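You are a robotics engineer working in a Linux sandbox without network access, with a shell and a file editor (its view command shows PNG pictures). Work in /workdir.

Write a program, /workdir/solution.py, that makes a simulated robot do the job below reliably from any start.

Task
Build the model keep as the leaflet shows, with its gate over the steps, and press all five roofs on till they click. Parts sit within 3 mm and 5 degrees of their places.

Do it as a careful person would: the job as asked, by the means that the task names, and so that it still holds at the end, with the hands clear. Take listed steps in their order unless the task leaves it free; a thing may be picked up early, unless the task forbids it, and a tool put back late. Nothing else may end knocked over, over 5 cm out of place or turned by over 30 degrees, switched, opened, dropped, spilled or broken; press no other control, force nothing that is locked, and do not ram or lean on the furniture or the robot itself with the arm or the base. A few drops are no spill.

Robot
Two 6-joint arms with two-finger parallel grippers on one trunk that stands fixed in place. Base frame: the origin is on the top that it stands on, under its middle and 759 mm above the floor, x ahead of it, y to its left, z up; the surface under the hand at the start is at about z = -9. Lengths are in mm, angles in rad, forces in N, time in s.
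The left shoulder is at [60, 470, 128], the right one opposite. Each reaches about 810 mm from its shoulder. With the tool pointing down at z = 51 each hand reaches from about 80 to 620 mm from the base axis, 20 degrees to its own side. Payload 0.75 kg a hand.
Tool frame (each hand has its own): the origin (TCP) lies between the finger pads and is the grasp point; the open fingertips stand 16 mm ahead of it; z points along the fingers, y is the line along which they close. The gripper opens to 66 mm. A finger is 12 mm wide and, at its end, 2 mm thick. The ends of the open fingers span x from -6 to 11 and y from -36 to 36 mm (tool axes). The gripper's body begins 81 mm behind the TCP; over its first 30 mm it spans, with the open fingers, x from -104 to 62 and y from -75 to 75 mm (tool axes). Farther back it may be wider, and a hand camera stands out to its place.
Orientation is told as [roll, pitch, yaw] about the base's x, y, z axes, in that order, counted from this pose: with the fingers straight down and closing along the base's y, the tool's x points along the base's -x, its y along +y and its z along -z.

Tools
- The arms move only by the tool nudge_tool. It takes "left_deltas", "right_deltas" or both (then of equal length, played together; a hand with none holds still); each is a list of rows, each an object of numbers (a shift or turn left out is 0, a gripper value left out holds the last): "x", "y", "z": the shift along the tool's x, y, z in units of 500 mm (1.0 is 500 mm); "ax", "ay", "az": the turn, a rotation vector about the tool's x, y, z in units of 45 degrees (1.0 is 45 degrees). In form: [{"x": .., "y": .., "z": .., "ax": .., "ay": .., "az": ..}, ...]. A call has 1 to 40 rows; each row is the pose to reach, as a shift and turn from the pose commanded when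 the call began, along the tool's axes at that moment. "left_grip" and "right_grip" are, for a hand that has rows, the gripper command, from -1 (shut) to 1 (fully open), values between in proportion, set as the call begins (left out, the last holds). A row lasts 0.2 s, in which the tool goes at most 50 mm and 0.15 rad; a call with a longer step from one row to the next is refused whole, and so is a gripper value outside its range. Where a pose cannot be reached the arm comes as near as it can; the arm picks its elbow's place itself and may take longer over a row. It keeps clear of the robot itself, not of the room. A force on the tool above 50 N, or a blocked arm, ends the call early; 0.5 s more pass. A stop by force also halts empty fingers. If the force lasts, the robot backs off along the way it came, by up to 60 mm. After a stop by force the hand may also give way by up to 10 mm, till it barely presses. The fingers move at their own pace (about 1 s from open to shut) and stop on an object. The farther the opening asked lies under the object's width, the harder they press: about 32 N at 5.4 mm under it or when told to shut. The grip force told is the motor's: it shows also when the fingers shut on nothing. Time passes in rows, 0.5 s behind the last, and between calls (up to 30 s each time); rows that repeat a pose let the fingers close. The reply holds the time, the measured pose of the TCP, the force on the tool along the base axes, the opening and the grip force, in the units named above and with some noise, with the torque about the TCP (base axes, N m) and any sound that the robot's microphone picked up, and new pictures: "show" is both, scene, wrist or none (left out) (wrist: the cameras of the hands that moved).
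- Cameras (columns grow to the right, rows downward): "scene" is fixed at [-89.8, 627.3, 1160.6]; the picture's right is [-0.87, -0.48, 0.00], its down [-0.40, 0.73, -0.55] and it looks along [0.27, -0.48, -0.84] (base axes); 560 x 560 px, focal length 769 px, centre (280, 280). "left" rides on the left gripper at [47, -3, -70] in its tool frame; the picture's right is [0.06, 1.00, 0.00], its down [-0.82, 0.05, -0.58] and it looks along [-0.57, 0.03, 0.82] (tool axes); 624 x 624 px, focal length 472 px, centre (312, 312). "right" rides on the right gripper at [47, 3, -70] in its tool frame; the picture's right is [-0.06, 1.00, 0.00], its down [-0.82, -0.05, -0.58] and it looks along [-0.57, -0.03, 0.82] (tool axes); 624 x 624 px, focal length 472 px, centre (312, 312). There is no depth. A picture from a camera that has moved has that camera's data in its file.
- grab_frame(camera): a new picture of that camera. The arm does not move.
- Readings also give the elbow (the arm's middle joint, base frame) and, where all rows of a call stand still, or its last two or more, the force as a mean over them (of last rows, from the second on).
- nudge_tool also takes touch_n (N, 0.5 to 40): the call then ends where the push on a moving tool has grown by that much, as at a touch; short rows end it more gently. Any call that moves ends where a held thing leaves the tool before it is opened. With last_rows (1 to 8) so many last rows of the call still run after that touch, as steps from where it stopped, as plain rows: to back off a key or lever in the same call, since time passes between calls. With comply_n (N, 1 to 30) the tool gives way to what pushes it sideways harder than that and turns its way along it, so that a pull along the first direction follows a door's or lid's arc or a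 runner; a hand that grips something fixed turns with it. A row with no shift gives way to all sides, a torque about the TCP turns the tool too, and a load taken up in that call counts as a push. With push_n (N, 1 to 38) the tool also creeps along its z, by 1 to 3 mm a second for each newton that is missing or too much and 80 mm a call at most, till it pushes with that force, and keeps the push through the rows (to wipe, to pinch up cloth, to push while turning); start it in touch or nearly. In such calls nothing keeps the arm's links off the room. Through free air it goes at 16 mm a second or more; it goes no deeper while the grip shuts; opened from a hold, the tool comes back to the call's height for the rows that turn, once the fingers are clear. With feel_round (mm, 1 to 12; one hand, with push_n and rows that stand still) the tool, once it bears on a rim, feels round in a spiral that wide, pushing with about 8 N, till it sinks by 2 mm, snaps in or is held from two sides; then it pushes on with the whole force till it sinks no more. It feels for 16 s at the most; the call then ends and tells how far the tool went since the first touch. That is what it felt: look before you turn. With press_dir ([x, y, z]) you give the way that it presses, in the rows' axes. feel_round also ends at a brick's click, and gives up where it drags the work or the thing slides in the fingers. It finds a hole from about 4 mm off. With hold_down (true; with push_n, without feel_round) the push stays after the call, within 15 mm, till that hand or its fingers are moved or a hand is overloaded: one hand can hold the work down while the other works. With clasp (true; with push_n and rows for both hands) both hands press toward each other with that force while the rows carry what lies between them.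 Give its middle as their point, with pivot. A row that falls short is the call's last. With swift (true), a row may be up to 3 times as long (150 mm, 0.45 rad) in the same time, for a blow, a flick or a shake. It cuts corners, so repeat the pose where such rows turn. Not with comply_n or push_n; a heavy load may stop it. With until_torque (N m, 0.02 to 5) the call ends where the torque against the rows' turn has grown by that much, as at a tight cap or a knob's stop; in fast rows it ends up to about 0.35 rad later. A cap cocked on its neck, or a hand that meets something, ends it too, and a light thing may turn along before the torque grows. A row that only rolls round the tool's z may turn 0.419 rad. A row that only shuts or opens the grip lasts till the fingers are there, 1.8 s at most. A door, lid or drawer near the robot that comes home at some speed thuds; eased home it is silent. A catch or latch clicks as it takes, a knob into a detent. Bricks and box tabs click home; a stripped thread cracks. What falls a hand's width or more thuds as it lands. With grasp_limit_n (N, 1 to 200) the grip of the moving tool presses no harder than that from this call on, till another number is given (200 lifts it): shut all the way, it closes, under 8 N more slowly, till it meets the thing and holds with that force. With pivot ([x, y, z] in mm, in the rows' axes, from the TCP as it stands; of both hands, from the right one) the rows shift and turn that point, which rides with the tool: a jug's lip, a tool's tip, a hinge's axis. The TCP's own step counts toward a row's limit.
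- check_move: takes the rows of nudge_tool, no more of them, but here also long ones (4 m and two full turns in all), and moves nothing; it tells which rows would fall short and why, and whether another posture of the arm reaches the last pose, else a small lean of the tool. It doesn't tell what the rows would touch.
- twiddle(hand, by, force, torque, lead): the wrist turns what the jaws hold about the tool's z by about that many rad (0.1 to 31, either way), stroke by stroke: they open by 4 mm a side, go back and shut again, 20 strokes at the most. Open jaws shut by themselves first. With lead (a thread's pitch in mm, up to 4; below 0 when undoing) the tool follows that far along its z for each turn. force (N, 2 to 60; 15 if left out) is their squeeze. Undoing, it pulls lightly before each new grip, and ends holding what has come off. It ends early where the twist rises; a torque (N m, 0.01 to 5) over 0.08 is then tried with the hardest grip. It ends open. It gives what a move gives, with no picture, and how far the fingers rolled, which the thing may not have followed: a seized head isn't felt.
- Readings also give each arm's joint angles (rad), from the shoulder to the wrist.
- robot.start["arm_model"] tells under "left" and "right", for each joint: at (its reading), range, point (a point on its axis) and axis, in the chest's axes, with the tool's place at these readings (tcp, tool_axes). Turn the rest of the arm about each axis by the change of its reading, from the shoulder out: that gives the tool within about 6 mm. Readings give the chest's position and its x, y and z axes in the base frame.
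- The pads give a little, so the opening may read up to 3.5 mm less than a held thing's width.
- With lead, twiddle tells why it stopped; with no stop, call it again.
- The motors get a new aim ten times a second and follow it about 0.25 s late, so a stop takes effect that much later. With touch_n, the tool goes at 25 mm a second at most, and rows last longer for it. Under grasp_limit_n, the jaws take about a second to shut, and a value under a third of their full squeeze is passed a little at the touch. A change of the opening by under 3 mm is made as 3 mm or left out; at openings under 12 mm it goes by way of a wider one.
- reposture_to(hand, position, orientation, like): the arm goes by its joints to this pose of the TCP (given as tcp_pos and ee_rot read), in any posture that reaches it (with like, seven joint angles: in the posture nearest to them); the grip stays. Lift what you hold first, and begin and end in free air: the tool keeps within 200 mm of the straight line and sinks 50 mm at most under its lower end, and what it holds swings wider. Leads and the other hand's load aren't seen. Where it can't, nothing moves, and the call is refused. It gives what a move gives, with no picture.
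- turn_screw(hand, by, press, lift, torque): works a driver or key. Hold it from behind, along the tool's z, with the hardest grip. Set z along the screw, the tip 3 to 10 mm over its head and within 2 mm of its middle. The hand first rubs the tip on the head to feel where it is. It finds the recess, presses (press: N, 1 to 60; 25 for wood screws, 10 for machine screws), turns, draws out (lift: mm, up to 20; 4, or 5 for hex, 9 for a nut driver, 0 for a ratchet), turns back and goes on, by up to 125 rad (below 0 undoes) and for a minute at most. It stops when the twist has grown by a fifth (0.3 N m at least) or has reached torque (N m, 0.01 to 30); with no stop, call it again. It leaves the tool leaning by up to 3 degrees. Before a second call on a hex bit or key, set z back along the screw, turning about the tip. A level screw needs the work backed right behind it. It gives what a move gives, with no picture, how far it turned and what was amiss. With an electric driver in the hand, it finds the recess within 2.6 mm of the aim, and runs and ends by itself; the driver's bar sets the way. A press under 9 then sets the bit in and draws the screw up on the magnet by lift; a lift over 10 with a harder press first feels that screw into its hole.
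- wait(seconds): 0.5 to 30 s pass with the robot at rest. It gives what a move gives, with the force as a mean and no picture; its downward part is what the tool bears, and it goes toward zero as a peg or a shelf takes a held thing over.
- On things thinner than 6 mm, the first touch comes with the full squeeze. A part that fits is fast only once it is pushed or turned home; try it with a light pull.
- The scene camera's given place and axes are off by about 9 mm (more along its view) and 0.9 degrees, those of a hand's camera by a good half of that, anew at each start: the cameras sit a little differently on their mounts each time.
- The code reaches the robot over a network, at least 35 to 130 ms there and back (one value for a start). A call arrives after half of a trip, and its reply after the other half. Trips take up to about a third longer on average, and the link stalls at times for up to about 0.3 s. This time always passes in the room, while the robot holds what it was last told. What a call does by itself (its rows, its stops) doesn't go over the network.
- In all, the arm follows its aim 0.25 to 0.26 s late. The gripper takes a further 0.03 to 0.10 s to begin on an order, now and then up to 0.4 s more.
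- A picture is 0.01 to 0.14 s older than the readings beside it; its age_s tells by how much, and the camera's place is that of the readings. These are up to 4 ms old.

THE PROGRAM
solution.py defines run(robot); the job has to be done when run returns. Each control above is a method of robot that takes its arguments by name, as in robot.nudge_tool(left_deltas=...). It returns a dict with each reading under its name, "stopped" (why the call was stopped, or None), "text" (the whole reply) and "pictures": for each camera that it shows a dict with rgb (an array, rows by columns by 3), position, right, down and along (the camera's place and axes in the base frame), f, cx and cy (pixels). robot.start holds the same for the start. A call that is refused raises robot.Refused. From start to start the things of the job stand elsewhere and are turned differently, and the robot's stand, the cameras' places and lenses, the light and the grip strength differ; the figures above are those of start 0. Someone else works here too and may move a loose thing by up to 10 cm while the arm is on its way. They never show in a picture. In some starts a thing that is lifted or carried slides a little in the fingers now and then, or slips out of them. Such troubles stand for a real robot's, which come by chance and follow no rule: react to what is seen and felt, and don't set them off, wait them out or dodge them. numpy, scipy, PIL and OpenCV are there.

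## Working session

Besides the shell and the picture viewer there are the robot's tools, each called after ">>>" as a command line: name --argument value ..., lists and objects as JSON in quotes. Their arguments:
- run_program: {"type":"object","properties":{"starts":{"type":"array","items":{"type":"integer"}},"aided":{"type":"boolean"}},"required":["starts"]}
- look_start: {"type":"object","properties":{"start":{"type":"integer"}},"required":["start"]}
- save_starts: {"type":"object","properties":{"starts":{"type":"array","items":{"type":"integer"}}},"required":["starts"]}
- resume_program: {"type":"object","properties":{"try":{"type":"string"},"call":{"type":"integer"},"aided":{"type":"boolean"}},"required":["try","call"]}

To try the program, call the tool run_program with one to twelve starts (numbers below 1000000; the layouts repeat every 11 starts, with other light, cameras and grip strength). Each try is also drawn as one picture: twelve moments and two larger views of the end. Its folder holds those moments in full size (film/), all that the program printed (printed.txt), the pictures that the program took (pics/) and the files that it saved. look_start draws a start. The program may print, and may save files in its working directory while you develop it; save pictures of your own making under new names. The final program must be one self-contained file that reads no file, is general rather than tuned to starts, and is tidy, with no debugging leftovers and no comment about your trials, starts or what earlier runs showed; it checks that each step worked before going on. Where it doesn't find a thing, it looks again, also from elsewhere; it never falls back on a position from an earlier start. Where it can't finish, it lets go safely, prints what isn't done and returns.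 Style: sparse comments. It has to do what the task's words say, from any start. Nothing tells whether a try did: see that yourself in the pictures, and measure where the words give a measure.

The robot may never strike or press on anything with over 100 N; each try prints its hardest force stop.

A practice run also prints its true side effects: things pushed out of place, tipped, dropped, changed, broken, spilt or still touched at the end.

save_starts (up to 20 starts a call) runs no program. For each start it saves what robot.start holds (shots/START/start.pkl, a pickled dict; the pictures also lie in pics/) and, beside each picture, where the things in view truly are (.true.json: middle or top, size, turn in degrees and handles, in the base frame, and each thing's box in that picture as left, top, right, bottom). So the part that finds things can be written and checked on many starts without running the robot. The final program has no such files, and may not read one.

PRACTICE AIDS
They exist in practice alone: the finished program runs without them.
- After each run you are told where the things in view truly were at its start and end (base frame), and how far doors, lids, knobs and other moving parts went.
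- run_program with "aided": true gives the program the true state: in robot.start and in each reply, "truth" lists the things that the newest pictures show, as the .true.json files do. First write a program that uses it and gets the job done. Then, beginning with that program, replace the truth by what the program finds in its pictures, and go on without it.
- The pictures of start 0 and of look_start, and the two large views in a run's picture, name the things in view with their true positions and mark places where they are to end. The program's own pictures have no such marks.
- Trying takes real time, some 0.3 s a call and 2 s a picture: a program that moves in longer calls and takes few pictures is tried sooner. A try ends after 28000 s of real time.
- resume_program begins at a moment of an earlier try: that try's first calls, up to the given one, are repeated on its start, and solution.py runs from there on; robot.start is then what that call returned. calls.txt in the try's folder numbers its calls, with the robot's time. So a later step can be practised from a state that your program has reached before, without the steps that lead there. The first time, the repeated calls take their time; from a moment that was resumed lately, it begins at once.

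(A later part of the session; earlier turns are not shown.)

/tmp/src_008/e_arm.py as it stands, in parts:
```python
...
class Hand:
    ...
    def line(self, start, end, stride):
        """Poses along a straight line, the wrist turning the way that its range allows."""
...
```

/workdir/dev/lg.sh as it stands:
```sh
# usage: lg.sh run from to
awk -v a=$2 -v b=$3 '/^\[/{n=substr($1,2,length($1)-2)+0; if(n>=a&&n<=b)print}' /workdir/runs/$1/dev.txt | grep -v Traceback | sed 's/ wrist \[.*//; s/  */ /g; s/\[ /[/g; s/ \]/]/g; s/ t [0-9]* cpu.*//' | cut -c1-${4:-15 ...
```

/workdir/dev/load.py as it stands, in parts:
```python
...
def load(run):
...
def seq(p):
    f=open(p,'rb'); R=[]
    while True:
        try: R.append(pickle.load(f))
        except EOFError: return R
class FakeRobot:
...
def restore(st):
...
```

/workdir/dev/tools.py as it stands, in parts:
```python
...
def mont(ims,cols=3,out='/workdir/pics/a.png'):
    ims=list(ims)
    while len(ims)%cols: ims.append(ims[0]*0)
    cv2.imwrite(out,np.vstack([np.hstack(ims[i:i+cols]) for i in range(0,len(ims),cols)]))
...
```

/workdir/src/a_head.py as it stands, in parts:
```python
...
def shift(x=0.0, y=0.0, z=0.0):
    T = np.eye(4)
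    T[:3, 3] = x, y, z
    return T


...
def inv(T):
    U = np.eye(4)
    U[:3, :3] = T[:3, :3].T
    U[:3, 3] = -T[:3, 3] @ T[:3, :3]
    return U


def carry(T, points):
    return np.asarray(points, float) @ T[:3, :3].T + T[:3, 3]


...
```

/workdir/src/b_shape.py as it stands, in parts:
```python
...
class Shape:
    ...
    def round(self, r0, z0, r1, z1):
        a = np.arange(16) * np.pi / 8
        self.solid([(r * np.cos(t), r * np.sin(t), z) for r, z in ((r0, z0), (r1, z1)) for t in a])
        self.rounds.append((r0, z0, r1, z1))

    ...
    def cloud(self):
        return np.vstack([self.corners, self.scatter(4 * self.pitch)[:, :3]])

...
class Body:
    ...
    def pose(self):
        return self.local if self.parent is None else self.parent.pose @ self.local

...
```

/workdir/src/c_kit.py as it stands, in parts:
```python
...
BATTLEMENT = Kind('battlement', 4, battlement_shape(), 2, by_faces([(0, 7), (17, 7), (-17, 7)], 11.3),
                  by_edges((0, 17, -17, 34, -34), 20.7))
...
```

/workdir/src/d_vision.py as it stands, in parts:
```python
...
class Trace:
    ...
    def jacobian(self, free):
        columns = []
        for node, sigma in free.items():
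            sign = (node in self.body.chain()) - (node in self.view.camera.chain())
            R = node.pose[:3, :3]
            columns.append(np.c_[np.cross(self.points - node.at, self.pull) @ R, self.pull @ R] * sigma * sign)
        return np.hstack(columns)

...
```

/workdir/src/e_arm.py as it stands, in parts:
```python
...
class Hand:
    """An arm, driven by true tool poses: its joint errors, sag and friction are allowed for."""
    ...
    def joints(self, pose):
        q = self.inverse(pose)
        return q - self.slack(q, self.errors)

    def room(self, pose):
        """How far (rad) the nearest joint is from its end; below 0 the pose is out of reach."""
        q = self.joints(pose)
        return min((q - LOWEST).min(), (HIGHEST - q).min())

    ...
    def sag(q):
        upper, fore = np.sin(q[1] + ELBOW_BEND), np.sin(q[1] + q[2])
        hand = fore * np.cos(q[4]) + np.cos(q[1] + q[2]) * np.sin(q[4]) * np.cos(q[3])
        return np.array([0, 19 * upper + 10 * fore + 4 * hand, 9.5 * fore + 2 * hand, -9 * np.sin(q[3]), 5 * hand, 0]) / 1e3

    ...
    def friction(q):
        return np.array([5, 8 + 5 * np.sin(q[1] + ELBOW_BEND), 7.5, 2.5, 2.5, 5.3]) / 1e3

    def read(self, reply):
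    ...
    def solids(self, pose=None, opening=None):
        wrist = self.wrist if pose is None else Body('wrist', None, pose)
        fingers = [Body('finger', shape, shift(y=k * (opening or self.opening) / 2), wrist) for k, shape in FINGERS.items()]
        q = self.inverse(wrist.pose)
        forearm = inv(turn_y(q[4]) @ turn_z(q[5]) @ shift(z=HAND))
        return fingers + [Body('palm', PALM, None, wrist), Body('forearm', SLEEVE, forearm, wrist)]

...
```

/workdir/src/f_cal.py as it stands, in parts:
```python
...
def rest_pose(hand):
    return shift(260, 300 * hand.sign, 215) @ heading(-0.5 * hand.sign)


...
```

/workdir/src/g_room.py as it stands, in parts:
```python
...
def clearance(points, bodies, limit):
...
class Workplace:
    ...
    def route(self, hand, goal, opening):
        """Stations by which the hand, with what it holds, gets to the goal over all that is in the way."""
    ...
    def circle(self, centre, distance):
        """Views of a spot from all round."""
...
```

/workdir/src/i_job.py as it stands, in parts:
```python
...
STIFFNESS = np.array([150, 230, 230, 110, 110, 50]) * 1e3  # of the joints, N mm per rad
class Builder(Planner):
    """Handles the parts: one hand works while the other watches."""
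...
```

```bash
cd /workdir && cat > /tmp/t20.py <<'E'
exec(open('/workdir/dev/load.py').read())
np.set_printoptions(precision=1)
for run in sorted(glob.glob('/workdir/runs/01[123]_*')):
    if not os.path.exists(run+'/moves.pkl'): continue
    M=seq(run+'/moves.pkl')
    for side in('left','right'):
        m=[x for x in M if x['side']==side and len(x['aims']) and not any(w in('lower','press','press_slopes') for w in x['who'][:2])]
        if len(m)<30: continue
        e=np.array([x['aim']+Hand.sag(x['q'])-x['q'] for x in m])*1e3
        d=np.array([x['q']-x['q0'] for x in m])*1e3
        dl=np.array([(x['aims'][-1]-(x['aims'][-3] if len(x['aims'])>2 else x['q0'])) for x in m])*1e3
        fr=np.array([Hand.friction(x['q']) for x in m])*1e3
        out=[]
        for j in range(6):
            p=(d[:,j]>2)&(dl[:,j]>2); n=(d[:,j]<-2)&(dl[:,j]<-2); s=np.abs(d[:,j])<1
            out.append('%4.1f/%5.1f(%3.1f,%4.1f)'%(np.median(e[p,j]),np.median(e[n,j]),e[p,j].std(),np.percentile(np.abs(e[s,j]),95) if s.any() else 0))
        print(run[-11:],side[0],' '.join(out))
E
python3 /tmp/t20.py
```

```text
011_start10 l  6.3/ -5.9(2.3, 6.4) 12.0/-11.1(4.8,22.2) 10.4/ -8.4(4.7,20.4)  2.1/ -1.6(2.6, 5.3)  0.2/ -4.1(4.6,10.8)  4.6/ -5.1(4.5, 8.7)
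011_start10 r  4.6/ -7.3(2.4, 7.6) 10.9/-10.2(4.0,17.1)  8.4/ -8.5(2.7,14.6)  1.4/ -1.9(3.5, 6.3)  1.8/ -3.2(4.4,16.4)  4.0/ -6.1(4.8, 9.0)
011_start11 l  7.4/ -3.8(2.8, 7.1) 13.3/-11.4(5.1,18.2)  9.8/ -8.5(3.7,13.6)  1.7/ -3.3(3.5, 5.2)  1.0/ -3.5(4.7,12.2)  7.2/ -4.9(4.6, 7.2)
011_start11 r  5.9/ -6.4(3.7, 8.9) 12.8/ -7.2(5.6,17.4)  7.5/ -9.9(3.6,15.9)  1.7/ -2.2(3.2, 4.7)  1.7/ -3.6(3.9, 5.9)  5.5/ -4.4(5.0, 8.6)
011_start12 l  5.0/ -3.2(2.0, 7.7) 10.7/-11.9(4.9,18.2)  7.9/ -7.9(4.3,15.3)  1.8/ -3.4(3.4, 4.5)  2.4/ -2.7(4.9, 6.0)  6.2/ -6.3(3.8, 5.8)
011_start12 r  1.6/ -5.8(3.2, 8.3)  9.7/-11.1(5.1,24.5)  9.2/ -7.8(3.2,16.4)  2.3/ -3.9(4.0, 9.1)  0.9/ -3.7(3.6,23.1)  3.9/ -5.5(5.2,17.2)
011_start13 l  4.2/ -4.9(1.7, 5.5) 13.6/ -9.2(4.6,18.3)  7.2/-10.9(3.3,17.8)  1.8/ -1.9(2.6, 5.0)  3.0/ -2.3(4.7, 9.0)  4.6/ -6.9(3.1, 7.3)
011_start13 r  2.7/-13.6(5.4, 5.8)  7.2/-20.5(9.3,14.6) 17.6/ -6.1(4.8, 7.5) -0.1/ -2.4(5.0, 2.5) -0.7/ -5.4(4.6, 0.1)  3.7/-13.5(6.8, 6.7)
011_start15 l  5.8/ -6.8(2.2, 7.7)  8.6/-11.9(3.8,22.2) 11.9/ -6.4(4.1,14.1)  1.1/ -3.6(3.9, 5.2)  1.5/ -4.0(4.2, 9.5)  4.9/ -6.0(4.2, 8.4)
011_start15 r  4.5/ -4.0(2.6, 6.4) 12.4/ -8.3(6.3,18.4)  7.9/-11.3(4.9,18.0)  2.3/ -2.1(3.1, 3.5)  0.9/ -4.3(5.0,26.6)  8.3/ -4.6(4.3, 7.6)
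011_start16 l  7.0/ -4.1(2.8, 8.4) 11.3/-10.4(4.7,19.8)  8.8/ -6.0(5.2,16.8) -0.2/ -4.3(3.1, 6.1) -0.9/ -3.6(3.4,14.1)  7.4/ -3.1(5.9, 9.8)
011_start16 r  5.6/ -6.4(3.1, 9.8) 11.8/-10.0(4.9,16.2)  9.2/ -8.1(3.8,14.7)  2.1/ -1.4(2.5, 5.5)  1.1/ -4.9(3.6,19.1)  6.4/ -5.4(4.7, 9.0)
/011_start5 l  4.6/ -6.8(3.7, 7.0)  9.9/-11.6(4.6,14.8) 10.1/ -6.5(4.9,12.7)  1.1/ -1.4(3.2, 4.9)  2.2/ -3.6(4.6, 8.2)  4.4/ -7.3(3.4, 7.2)
/011_start5 r  5.3/ -6.9(1.9, 8.0) 11.5/ -9.0(5.4,15.4)  9.9/ -8.1(4.2,16.9)  2.2/ -1.8(2.1, 5.7)  0.8/ -5.1(4.6,14.2)  7.3/ -5.5(4.2, 6.4)
/011_start6 l  5.8/ -4.9(2.5, 7.2) 10.5/-11.5(4.3,16.4)  8.6/-10.8(4.5,15.0)  1.1/ -2.7(2.0, 5.1)  3.7/ -1.1(4.2, 7.7)  6.7/ -4.4(4.1, 8.9)
/011_start6 r  5.1/ -5.4(2.6, 5.9) 13.4/ -8.4(5.5,19.6)  5.6/-11.6(4.8,13.4)  2.0/ -0.8(3.2, 8.2)  3.7/ -0.7(4.1,20.6)  6.7/ -6.2(4.5,11.6)
/011_start8 l  4.6/ -5.9(2.5, 8.3) 12.5/ -8.1(3.6,16.1)  5.9/-11.2(5.1,15.9)  1.4/ -3.5(3.3, 5.8)  2.5/ -1.9(4.2, 7.6)  4.2/ -6.0(4.2,10.5)
/011_start8 r  5.1/ -6.0(2.5, 7.4) 12.9/-10.2(5.8,17.8)  8.2/-11.1(3.8,15.4)  2.0/ -2.7(3.5, 4.2)  3.9/ -3.3(4.0, 5.2)  6.9/ -4.1(4.0, 9.2)
/011_start9 l  5.4/ -5.9(1.9, 8.4) 11.7/ -8.1(4.4,19.3)  6.9/-12.0(4.3,13.7)  2.6/ -1.8(2.8, 3.6)  2.4/ -3.1(4.9, 9.0)  3.3/ -6.2(4.3, 8.6)
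/011_start9 r  4.3/ -3.9(2.3, 6.9) 13.6/ -9.5(5.2,18.7)  8.2/ -8.2(4.9,11.5)  1.9/ -2.7(3.5, 5.4)  0.2/ -3.7(4.2,17.5)  5.3/ -2.8(4.0, 8.4)
012_start17 l  4.4/ -6.4(2.3, 7.2) 10.3/-10.9(4.7, 6.9)  9.9/ -9.6(2.9, 9.8)  3.8/ -1.4(1.4, 5.0)  3.8/ -2.2(4.1, 2.3)  4.3/ -6.1(3.4, 6.2)
012_start17 r  5.6/ -6.2(1.5, 6.7) 10.4/ -9.2(7.9,91.0)  8.2/ -9.8(6.3,33.3)  1.7/ -3.0(2.4, 4.7)  1.6/ -3.3(2.7, 7.8)  8.4/ -6.2(2.9, 8.5)
012_start20 l  6.2/ -5.8(2.4, 1.6)  9.2/-10.2(3.2, 9.3)  7.1/ -8.1(4.0, 3.6)  3.1/ -1.1(1.5, 4.0)  2.9/ -2.0(3.4, 0.0)  5.3/ -6.7(3.7, 7.0)
012_start20 r  3.5/ -4.8(2.5, 6.4) 11.4/ -9.9(5.1,24.1)  6.8/ -8.7(3.0,12.0)  0.9/ -3.2(2.9, 3.4)  1.4/ -2.5(3.0,20.9)  3.9/ -5.9(3.8, 2.1)
/012_start4 l  6.3/ -4.4(1.7, 5.3) 10.4/-11.4(3.7, 1.1)  9.3/ -9.0(3.1, 4.6)  3.6/ -2.6(3.6, 3.4)  1.4/ -2.3(3.9, 1.2)  6.4/ -6.1(3.2, 7.8)
/012_start4 r  4.9/ -4.1(2.2, 3.4)  9.3/ -8.9(4.1, 6.0)  9.3/-10.5(2.7, 6.9)  1.3/ -1.4(3.3, 3.7)  2.6/ -2.8(3.4, 2.6)  8.6/ -5.6(3.3, 4.5)
013_start13 l  4.2/ -4.1(2.1, 5.6) 13.7/-10.5(3.9,20.2)  7.7/-12.9(3.5,14.1)  2.3/ -2.0(2.7, 4.1)  3.3/ -1.2(4.2,12.6)  5.1/ -6.6(3.4, 7.7)
013_start13 r  7.0/ -5.3(3.5,13.9) 12.8/-12.5(4.6,21.7) 13.3/ -7.1(5.9,18.8)  3.3/ -5.4(3.0, 9.3)  1.0/ -4.1(5.5,11.1) 10.6/ -6.6(5.5,18.5)
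013_start14 l  5.4/ -2.7(3.7, 6.3) 10.3/-11.0(6.1,23.4) 10.9/ -7.7(5.8,24.8)  0.5/ -2.4(3.0, 5.6)  0.6/ -4.4(3.9,12.8)  6.7/ -5.0(5.0, 9.0)
013_start14 r  3.7/ -5.3(2.9, 6.5) 13.0/-11.4(5.9,16.9) 10.8/-11.2(7.1,16.2)  4.4/ -0.4(2.9, 6.0)  0.0/ -3.9(5.3,11.0)  4.6/ -4.6(4.1, 9.2)
/013_start8 l  5.5/ -4.9(2.2, 6.4) 13.4/ -9.8(4.9,15.4)  4.9/-12.0(3.7,15.5)  1.0/ -3.4(2.5, 5.1)  4.3/ -0.2(4.5, 6.1)  3.5/ -5.4(4.5, 9.0)
/013_start8 r  5.3/ -6.1(1.7, 5.6) 10.1/-10.7(6.4,14.6)  9.4/-10.2(4.1,16.2)  3.6/ -2.9(3.5, 7.4)  2.2/ -1.1(4.7,12.5)  5.7/ -5.5(3.0, 8.9)
```

```bash
cd /workdir && cat > /tmp/t21.py <<'E'
exec(open('/workdir/dev/load.py').read())
import matplotlib
E
python3 -c "import matplotlib" 2>&1; cat > /tmp/t21.py <<'E'
exec(open('/workdir/dev/load.py').read())
rows=[]
for run,side in (('013_start13','right'),('013_start13','left'),('013_start14','right'),('013_start8','right')):
    M=seq('/workdir/runs/'+run+'/moves.pkl')
    m=[x for x in M if x['side']==side and len(x['aims']) and not any(w in('lower','press','press_slopes') for w in x['who'][:2])]
    e=np.array([x['aim']+Hand.sag(x['q'])-x['q'] for x in m])*1e3
    d=np.array([x['q']-x['q0'] for x in m])*1e3
    ims=[]
    for j in range(6):
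        im=np.full((240,300,3),255,np.uint8)
        for y in (-20,-10,0,10,20): cv2.line(im,(0,120-y*4),(300,120-y*4),(200,200,200))
        for k,x in enumerate(m):
            c=(0,0,255) if d[k,j]>1.5 else (255,0,0) if d[k,j]<-1.5 else (0,160,0)
            cv2.circle(im,(int(x['n']/m[-1]['n']*290),int(120-4*e[k,j])),2,c,-1)
        im[:,-1]=0; im[-1]=0; ims.append(im)
    rows+=ims
mont(rows,6)
E
python3 /tmp/t21.py
```

```text
Traceback (most recent call last):
  File "<string>", line 1, in <module>
    import matplotlib
ModuleNotFoundError: No module named 'matplotlib'
```

View /workdir/pics/a.png

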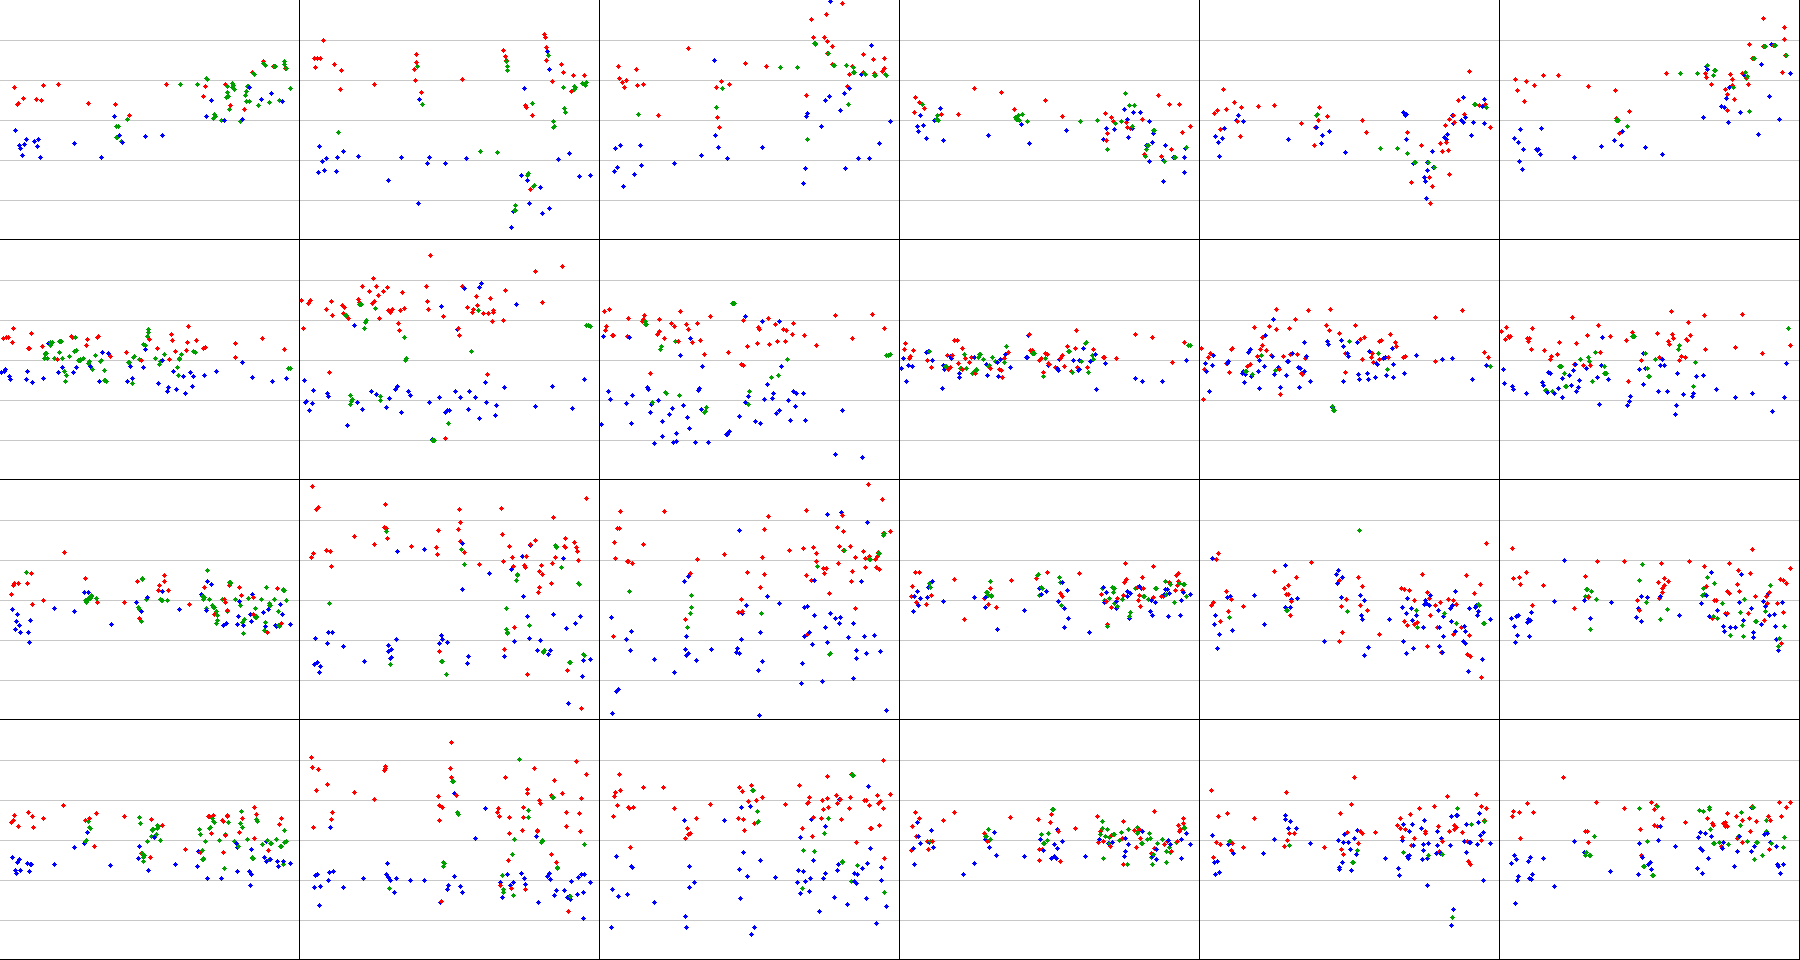

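```bash
cd /workdir && sh dev/lg.sh 013_start13 298 345 190; cat > /tmp/t22.py <<'E'
exec(open('/workdir/dev/load.py').read())
np.set_printoptions(precision=0)
M=seq('/workdir/runs/013_start13/moves.pkl')
for x in M:
    if 298<x['n']<330: print(x['n'],x['side'][0],x['who'][:2],(x['aim']+Hand.sag(x['q'])-x['q'])*1e3,(x['q']-x['q0'])*1e3,np.array(x['F']),x['w'])
E
python3 /tmp/t22.py
```

```text
[300] found
[300] found gate wall [379.0, 231.0, 14.0] 168 t89 L0.80;
[300] missing {} clutter 11468 cpu 136
[300] RELAY left [0. 33.4 30.6] [69.3 -69.3 -69.3 14. 36.7 30.6] meet [11.4 -32. 24.5 268.7 103.5 146.8]
[300] == front gate wall right gate wall [379.5 230.8 13.9] cost 1.47 lean -0 pinch [0. -26.7 49.] q [1.1 0.4 1.5 -0. 1.2 -0.4] room 0.77
[303] fit find_again gate wall 115 match 0.80 like 0.80 gate wall [0.3 0.6 1.3 0.7 -0.7 -0.4]
[307] took w 60.8 of 61.2 [0. 0. 0. 0.7 0. 1.] 27.8
[312] fit find_again gate wall 256 match 0.91 like 0.91 pinch [-0.6 -0.9 -0.8 -0.2 0.2 0.4]
[320] took w 14.0 of 14.8 [0. -0. 0. -1.6 0. 1.7] 27.8
[323] watch [125] [373. 97.2 207.5] worker yaw 89
[325] fit look_at_keep base 1997 match 0.84 like 0.93 base [0. 0. -0.1 0.5 -0.1 0.1]
[325] held gate wall [-0.3 -0.3 0. 0.3 -1.4 1.6] L0.82
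[325] fit aim_at gate wall 2378 match 0.85 like 0.82 pinch [-0. -0. -0. 0. 0. -0.1]
[326] settle aim [-1. -1.4 98.7] at [0.5 1.7 94.4] F [1.8 6.7 -0.5] w 14.0
[327] settle aim [-0.8 -1.5 98.8] at [0.6 1.3 94.1] F [2.1 6. -1.3] w 14.0
[328] settle aim [-0.8 -1.5 98.8] at [0.6 1.4 94.1] F [2.5 6.9 -0.6] w 14.0
[329] settle aim [-0.8 -1.5 98.8] at [0.6 1.2 94.6] F [2.6 7.2 -0.8] w 14.0
[330] lower aim [-0.7 -1.3 85.2] at [0.5 0.6 83.3] F [2.4 6.4 -0.8] w 14.0
[331] lower aim [-0.7 -1.2 72.1] at [0.4 0.5 74.3] F [1.4 3.5 -0.5] w 14.0
[332] lower aim [-0.7 -1.3 52.] at [0.6 0.7 61.] F [-0.3 1.1 -0.6] w 14.0
[333] lower aim [-0.8 -1.5 35.4] at [0.4 0.4 43.8] F [0.7 0.9 0.1] w 14.0
[334] lower aim [-0.9 -1.7 19.] at [0.4 0.1 25.9] F [-0.1 0.8 0.4] w 14.0
[335] lower aim [-1. -2. 2.8] at [0.9 0.5 10.3] F [1.1 0.5 1.] w 14.0
[336] lower aim [-1.5 -2. -10.7] at [0.9 0.4 0.7] F [0. 1.3 10.3] w 14.0
[336] lower -> 0.7
[340] fit look_at_keep base 1761 match 0.84 like 0.94 base [0. 0. 0.1 -0.2 0.2 0.1]
[340] fit inspect gate wall 210 match 0.82 like 0.82 gate wall [0.2 -0.4 -0.1 0.8 0.3 0.2]
[340] == deck right plank deck [382.7 -259.8 -4.2] cost 0.23 lean -0 pinch [0. 0. 11.7] q [1. 0.6 1.2 -0. 1.4 -0.5] room 0.61
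[341] watch [35] [185.6 57.1 207.6] worker yaw 89
[343] fit find_again plank deck 296 match 0.98 like 0.98 plank deck [0.1 0. 0. 0.3 -0.7 0.7]
299 l ['move', 'travel'] [ -3.  15. -15.  -0.   6.   6.] [ -26.  134. -185.   -3.   47.  847.] [-4.  3. -3.] 65.9
301 r ['move', 'travel'] [ 9. -8. 13. -0. -7. 12.] [0. 0. 0. 0. 0. 0.] [-0. -0. -0.] 65.9
302 l ['move', 'travel'] [-7. 10.  6.  1.  3. -9.] [ -115.    94.   256.    -0.  -365. -1128.] [1. 1. 1.] 65.9
304 l ['move', 'take'] [-4. 12. -8.  3. -1. -8.] [-65.  56. -24.  30. -29. -82.] [-3.  4.  0.] 65.9
305 l ['move', 'settle'] [ 2. 12.  9.  0. -4. -7.] [  0.  31.  19.   1. -49.   0.] [ 1. -1.  1.] 65.9
306 l ['grip', 'take'] [ 2. 12.  9.  1. -4. -6.] [ 0.  0.  0. -1. -0. -1.] [0. 0. 3.] 60.8
307 l ['move', 'take'] [  2. -14. -12.   1.   4.  -1.] [ -0. -44. -35.  -2.  85.   0.] [-0.  0. -4.] 60.8
309 l ['move', 'travel'] [  5. -11.  -8.  -7.   3.  -4.] [   28.   -49.   -31.  -873.   622. -3732.] [ 0. -2. -4.] 60.8
310 r ['move', 'travel'] [  6.  17. -16.  -5.   2.   1.] [ 676.  607. -637. -447. -372. -728.] [-1. -5. -2.] 65.9
313 r ['move', 'take'] [  8.  16. -12.   2.   1.  12.] [  7.  98. -96.  11.  -2.  28.] [-1. -6. -2.] 28.1
314 r ['move', 'settle'] [ 1. 15.  1. -5. -5. 13.] [-19.  38.  -6.   3. -41.  -3.] [ 0. -1.  0.] 28.1
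315 r ['move', 'settle'] [10. 15.  6. -2.  1. 11.] [-0. -0.  5. -5. -6.  5.] [-0. -0.  1.] 28.1
316 r ['move', 'settle'] [10. 13. -5. -3. -3. 13.] [ 0.  1.  0.  4.  9. -2.] [-0. -6. -1.] 28.1
317 r ['move', 'settle'] [10. 12.  2. -7. -8. 14.] [ 0.  0. -6.  1.  0. -1.] [-1. -6. -2.] 28.1
318 r ['grip', 'take'] [  9.  10.   2.  -7. -10.  14.] [ 1.  2. -0.  0.  2.  0.] [-1. -7.  1.] 14.0
319 l ['grip', 'take'] [  0. -10.  -8.  -2.   2.  -2.] [ 4. -1. -0. -5.  1. -2.] [-0.  0. -3.] 65.9
320 l ['move', 'take'] [ 3. 10. -8.  1.  1. -4.] [  95.   52. -189.   14.  161.  -47.] [-5.  3. -1.] 65.9
321 l ['move', 'travel'] [-4. -7.  6.  1. -3. 11.] [-130. -703.  545.  838. -400. 2505.] [ 2. -1.  2.] 65.9
322 r ['move', 'travel'] [  5. -27.  25.   1. -16.   9.] [-229.  -84.   29.  432.  471.   82.] [ 3.  7. -1.] 14.0
323 l ['move', 'travel'] [  3.  17. -15.  -1.   1.   3.] [  71.  713. -735. -615.   12. 1784.] [-5.  3. -3.] 65.9
326 r ['move', 'settle'] [  0. -23.  21.  -0. -11.  11.] [ -1.  -5.  65.  10. -66.   0.] [ 2.  7. -0.] 14.0
327 r ['move', 'settle'] [  1. -23.  19.  -2. -11.  12.] [ 0. -0.  1. -2. -0.  0.] [ 2.  6. -1.] 14.0
328 r ['move', 'settle'] [  1. -23.  19.  -1. -11.  12.] [ 0. -0. -0. -0.  0.  0.] [ 2.  7. -1.] 14.0
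329 r ['move', 'settle'] [  1. -21.  19.  -1. -11.  12.] [-0. -1.  0. -0. -0.  0.] [ 3.  7. -1.] 14.0
```

```bash
cd /workdir && cat > /tmp/t21.py <<'E'
exec(open('/workdir/dev/load.py').read())
rows=[]; b=Builder(FakeRobot())
for run,side in (('013_start13','right'),('013_start13','left'),('013_start14','right'),('013_start8','right')):
    M=seq('/workdir/runs/'+run+'/moves.pkl'); h=getattr(b,side)
    m=[x for x in M if x['side']==side]
    e=np.array([x['aim']+Hand.sag(x['q'])-x['q'] for x in m])*1e3
    t=np.array([-h.jacobian(x['q']).T@np.r_[np.array(x['M'])*1e3,x['F']]/STIFFNESS for x in m])*1e3
    print([np.polyfit(t[:,j],e[:,j],1)[0].round(2) for j in range(6)])
    e=e-t
    d=np.array([x['q']-x['q0'] for x in m])*1e3
    ims=[]
    for j in range(6):
        im=np.full((240,300,3),255,np.uint8)
        for y in (-20,-10,0,10,20): cv2.line(im,(0,120-y*4),(300,120-y*4),(200,200,200))
        for k,x in enumerate(m):
            c=(0,0,255) if d[k,j]>1.5 else (255,0,0) if d[k,j]<-1.5 else (0,160,0)
            cv2.circle(im,(int(x['n']/m[-1]['n']*290),int(120-4*e[k,j])),2,c,-1)
        im[:,-1]=0; im[-1]=0; ims.append(im)
    rows+=ims
mont(rows,6)
E
python3 /tmp/t21.py
```

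```text
[np.float64(0.5), np.float64(1.22), np.float64(1.49), np.float64(0.48), np.float64(-0.21), np.float64(3.76)]
[np.float64(0.41), np.float64(0.92), np.float64(1.55), np.float64(-0.23), np.float64(-0.19), np.float64(4.14)]
[np.float64(0.16), np.float64(1.04), np.float64(1.19), np.float64(-0.19), np.float64(-0.17), np.float64(3.28)]
[np.float64(0.43), np.float64(1.1), np.float64(1.1), np.float64(0.29), np.float64(0.09), np.float64(2.08)]
```

View /workdir/pics/a.png

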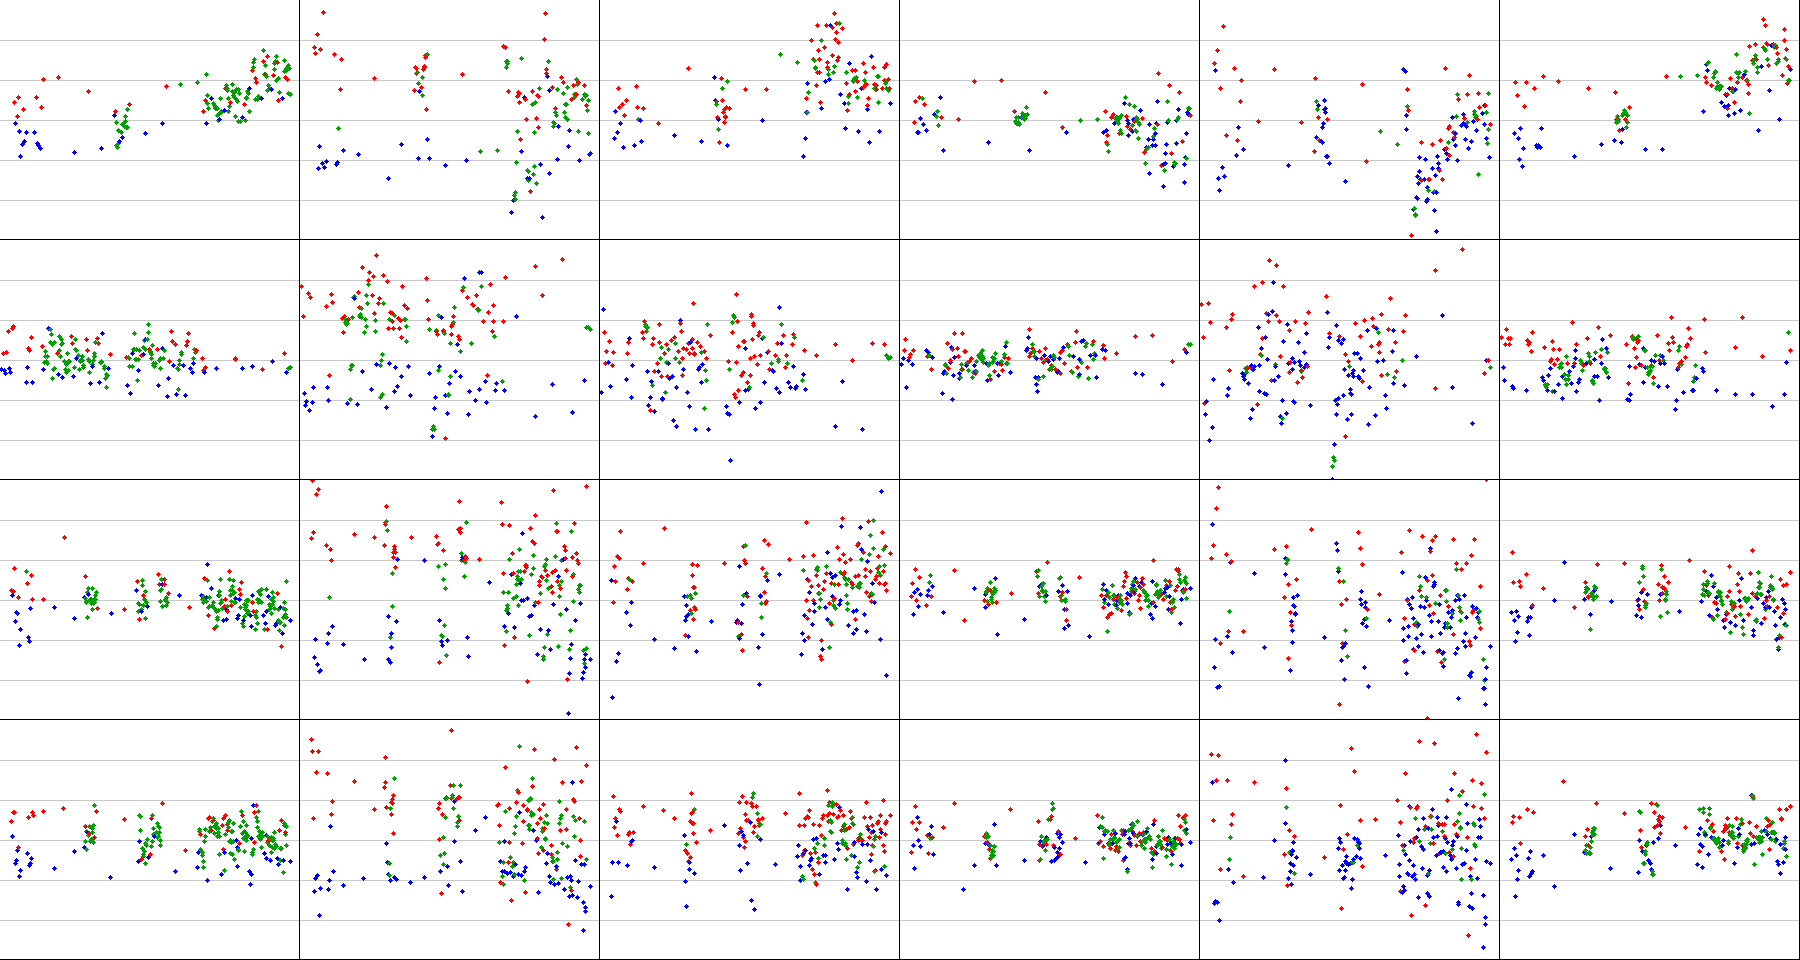

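```bash
cd /workdir && cat > /tmp/t21.py <<'E'
exec(open('/workdir/dev/load.py').read())
rows=[]; b=Builder(FakeRobot())
for run,side in (('013_start14','left'),('013_start14','right'),('013_start8','right')):
    M=seq('/workdir/runs/'+run+'/moves.pkl'); h=getattr(b,side)
    m=[x for x in M if x['side']==side and 'settle' in x['who'][:2]]
    e=np.array([x['aim']+Hand.sag(x['q'])-x['q0'] for x in m])*1e3
    d=np.array([x['q']-x['q0'] for x in m])*1e3
    ims=[]
    for j in range(6):
        im=np.full((300,300,3),255,np.uint8)
        for y in (-20,-10,0,10,20): cv2.line(im,(0,150-y*5),(300,150-y*5),(200,200,200)); cv2.line(im,(150-y*5,0),(150-y*5,300),(200,200,200))
        for k,x in enumerate(m):
            c=(0,0,255) if len(x['aims'])>1 else (255,0,0)
            cv2.circle(im,(int(150+5*e[k,j]),int(150-5*d[k,j])),2,c,-1)
        im[:,-1]=0; im[-1]=0; ims.append(im)
    rows+=ims
mont(rows,6)
E
python3 /tmp/t21.py
```

```text
(no output)
```

View /workdir/pics/a.png

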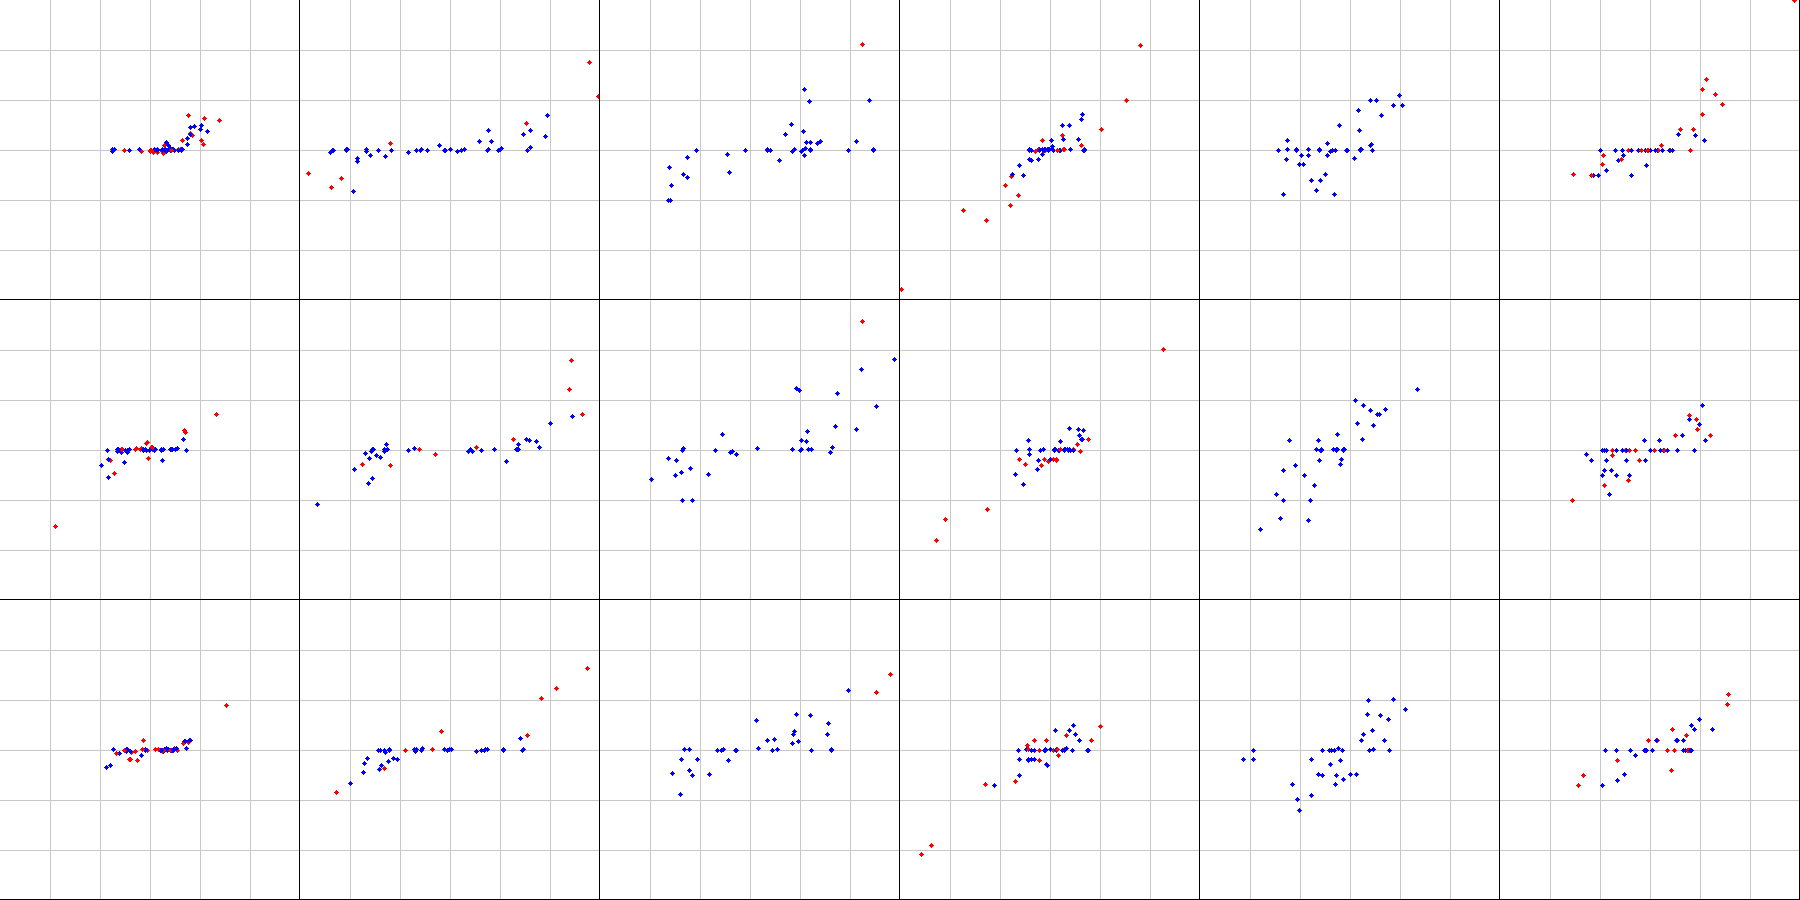

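```bash
cd /workdir && sh dev/lg.sh 013_start13 426 460 130 | grep -v -E "settle|lower aim"; grep -h "reset" runs/013*/dev.txt | head; cat > /tmp/t23.py <<'E'
exec(open('/workdir/dev/load.py').read())
R=load('/workdir/runs/013_start13'); b=restore(R[-1]['state'])
S=seq('/workdir/runs/013_start13/states.pkl'); b0=restore(S[-1][2])
h=b.right; part=h.held; start=[p for p in b0.loose if p.kind is BATTLEMENT and np.linalg.norm(p.at-[223.6,208.6,-4.5])<3][0].pose
tool=inv(part.pose)@h.wrist.pose
for tw in BATTLEMENT.twins:
    goal=start@tw@tool
    print(goal[:3,3],[round(h.room(shift(z=z)@goal),2) for z in (0,40,70,110,150,200)], h.joints(goal))
print(b.left.pose[:3,3], b.route(b.left,rest_pose(b.left),None) is not None)
b.left.pose=b.left.wrist.local=rest_pose(b.left); b.left.q=b.left.joints(b.left.pose)
for tw in BATTLEMENT.twins:
    goal=start@tw@tool
    print(b.route(h,shift(z=40)@goal,None) is not None, clearance(carry(shift(z=40)@goal,h.cloud(20)),b.left.solids(),60))
E
python3 /tmp/t23.py
```

```text
[426] TROUBLE seat the battlement does not go in
[429] watch [95, 65, 125, 95] [325.3 50.7 215.7] worker yaw -1
[432] fit look_at_keep base 1160 match 0.85 like 0.45 base [0. 0. -0.1 0.2 -0.2 0.]
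[432] held battlement [0.3 -0.6 -0.2 0.3 0.2 0.1] L0.81
[432] fit aim_at battlement 1448 match 0.85 like 0.86 pinch [0. -0. -0.1 -0. 0. 0.2]
[441] lower -> 24.8
[442] TROUBLE seat the battlement does not go in
[447] TROUBLE travel there is no free way for the hand
[450] TROUBLE travel there is no free way for the hand
[453] TROUBLE travel there is no free way for the hand
[456] TROUBLE travel there is no free way for the hand
[456] END built 9
[1]   reset left [-0.1  0.2 -0.1 -1.9 -2.1 -0.9]
[2]   reset right [ 0.1  0.2  0.1 -2.   2.6 -1. ]
[259]   reset left [-0.2  0.   0.   0.   0.7 -0.8]
[287]   reset left [-0.  -0.  -0.   0.   0.  -0.1]
[1]   reset left [-0.1  0.3 -0.2 -2.1 -2.6 -0.5]
[2]   reset right [-0.  -0.  -0.1 -2.6  2.1 -0.5]
[1]   reset left [-0.2  0.4  0.2 -2.  -1.2 -1. ]
[2]   reset right [ 0.   0.   0.2 -2.   2.  -1. ]
[222.12 202.59  22.41] [np.float64(0.2), np.float64(0.23), np.float64(0.25), np.float64(0.1), np.float64(-0.2), np.float64(-0.2)] [ 1.34  0.97  0.81 -0.02  0.75 -0.03]
[224.87 214.77  22.4 ] [np.float64(-0.2), np.float64(-0.2), np.float64(-0.23), np.float64(-0.27), np.float64(-0.32), np.float64(-0.38)] [ 1.34  1.31  0.2  -0.02  2.28  3.11]
[325.28  50.71 215.68] True
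False 24.37605364354073
False -3.3466471912562223
```

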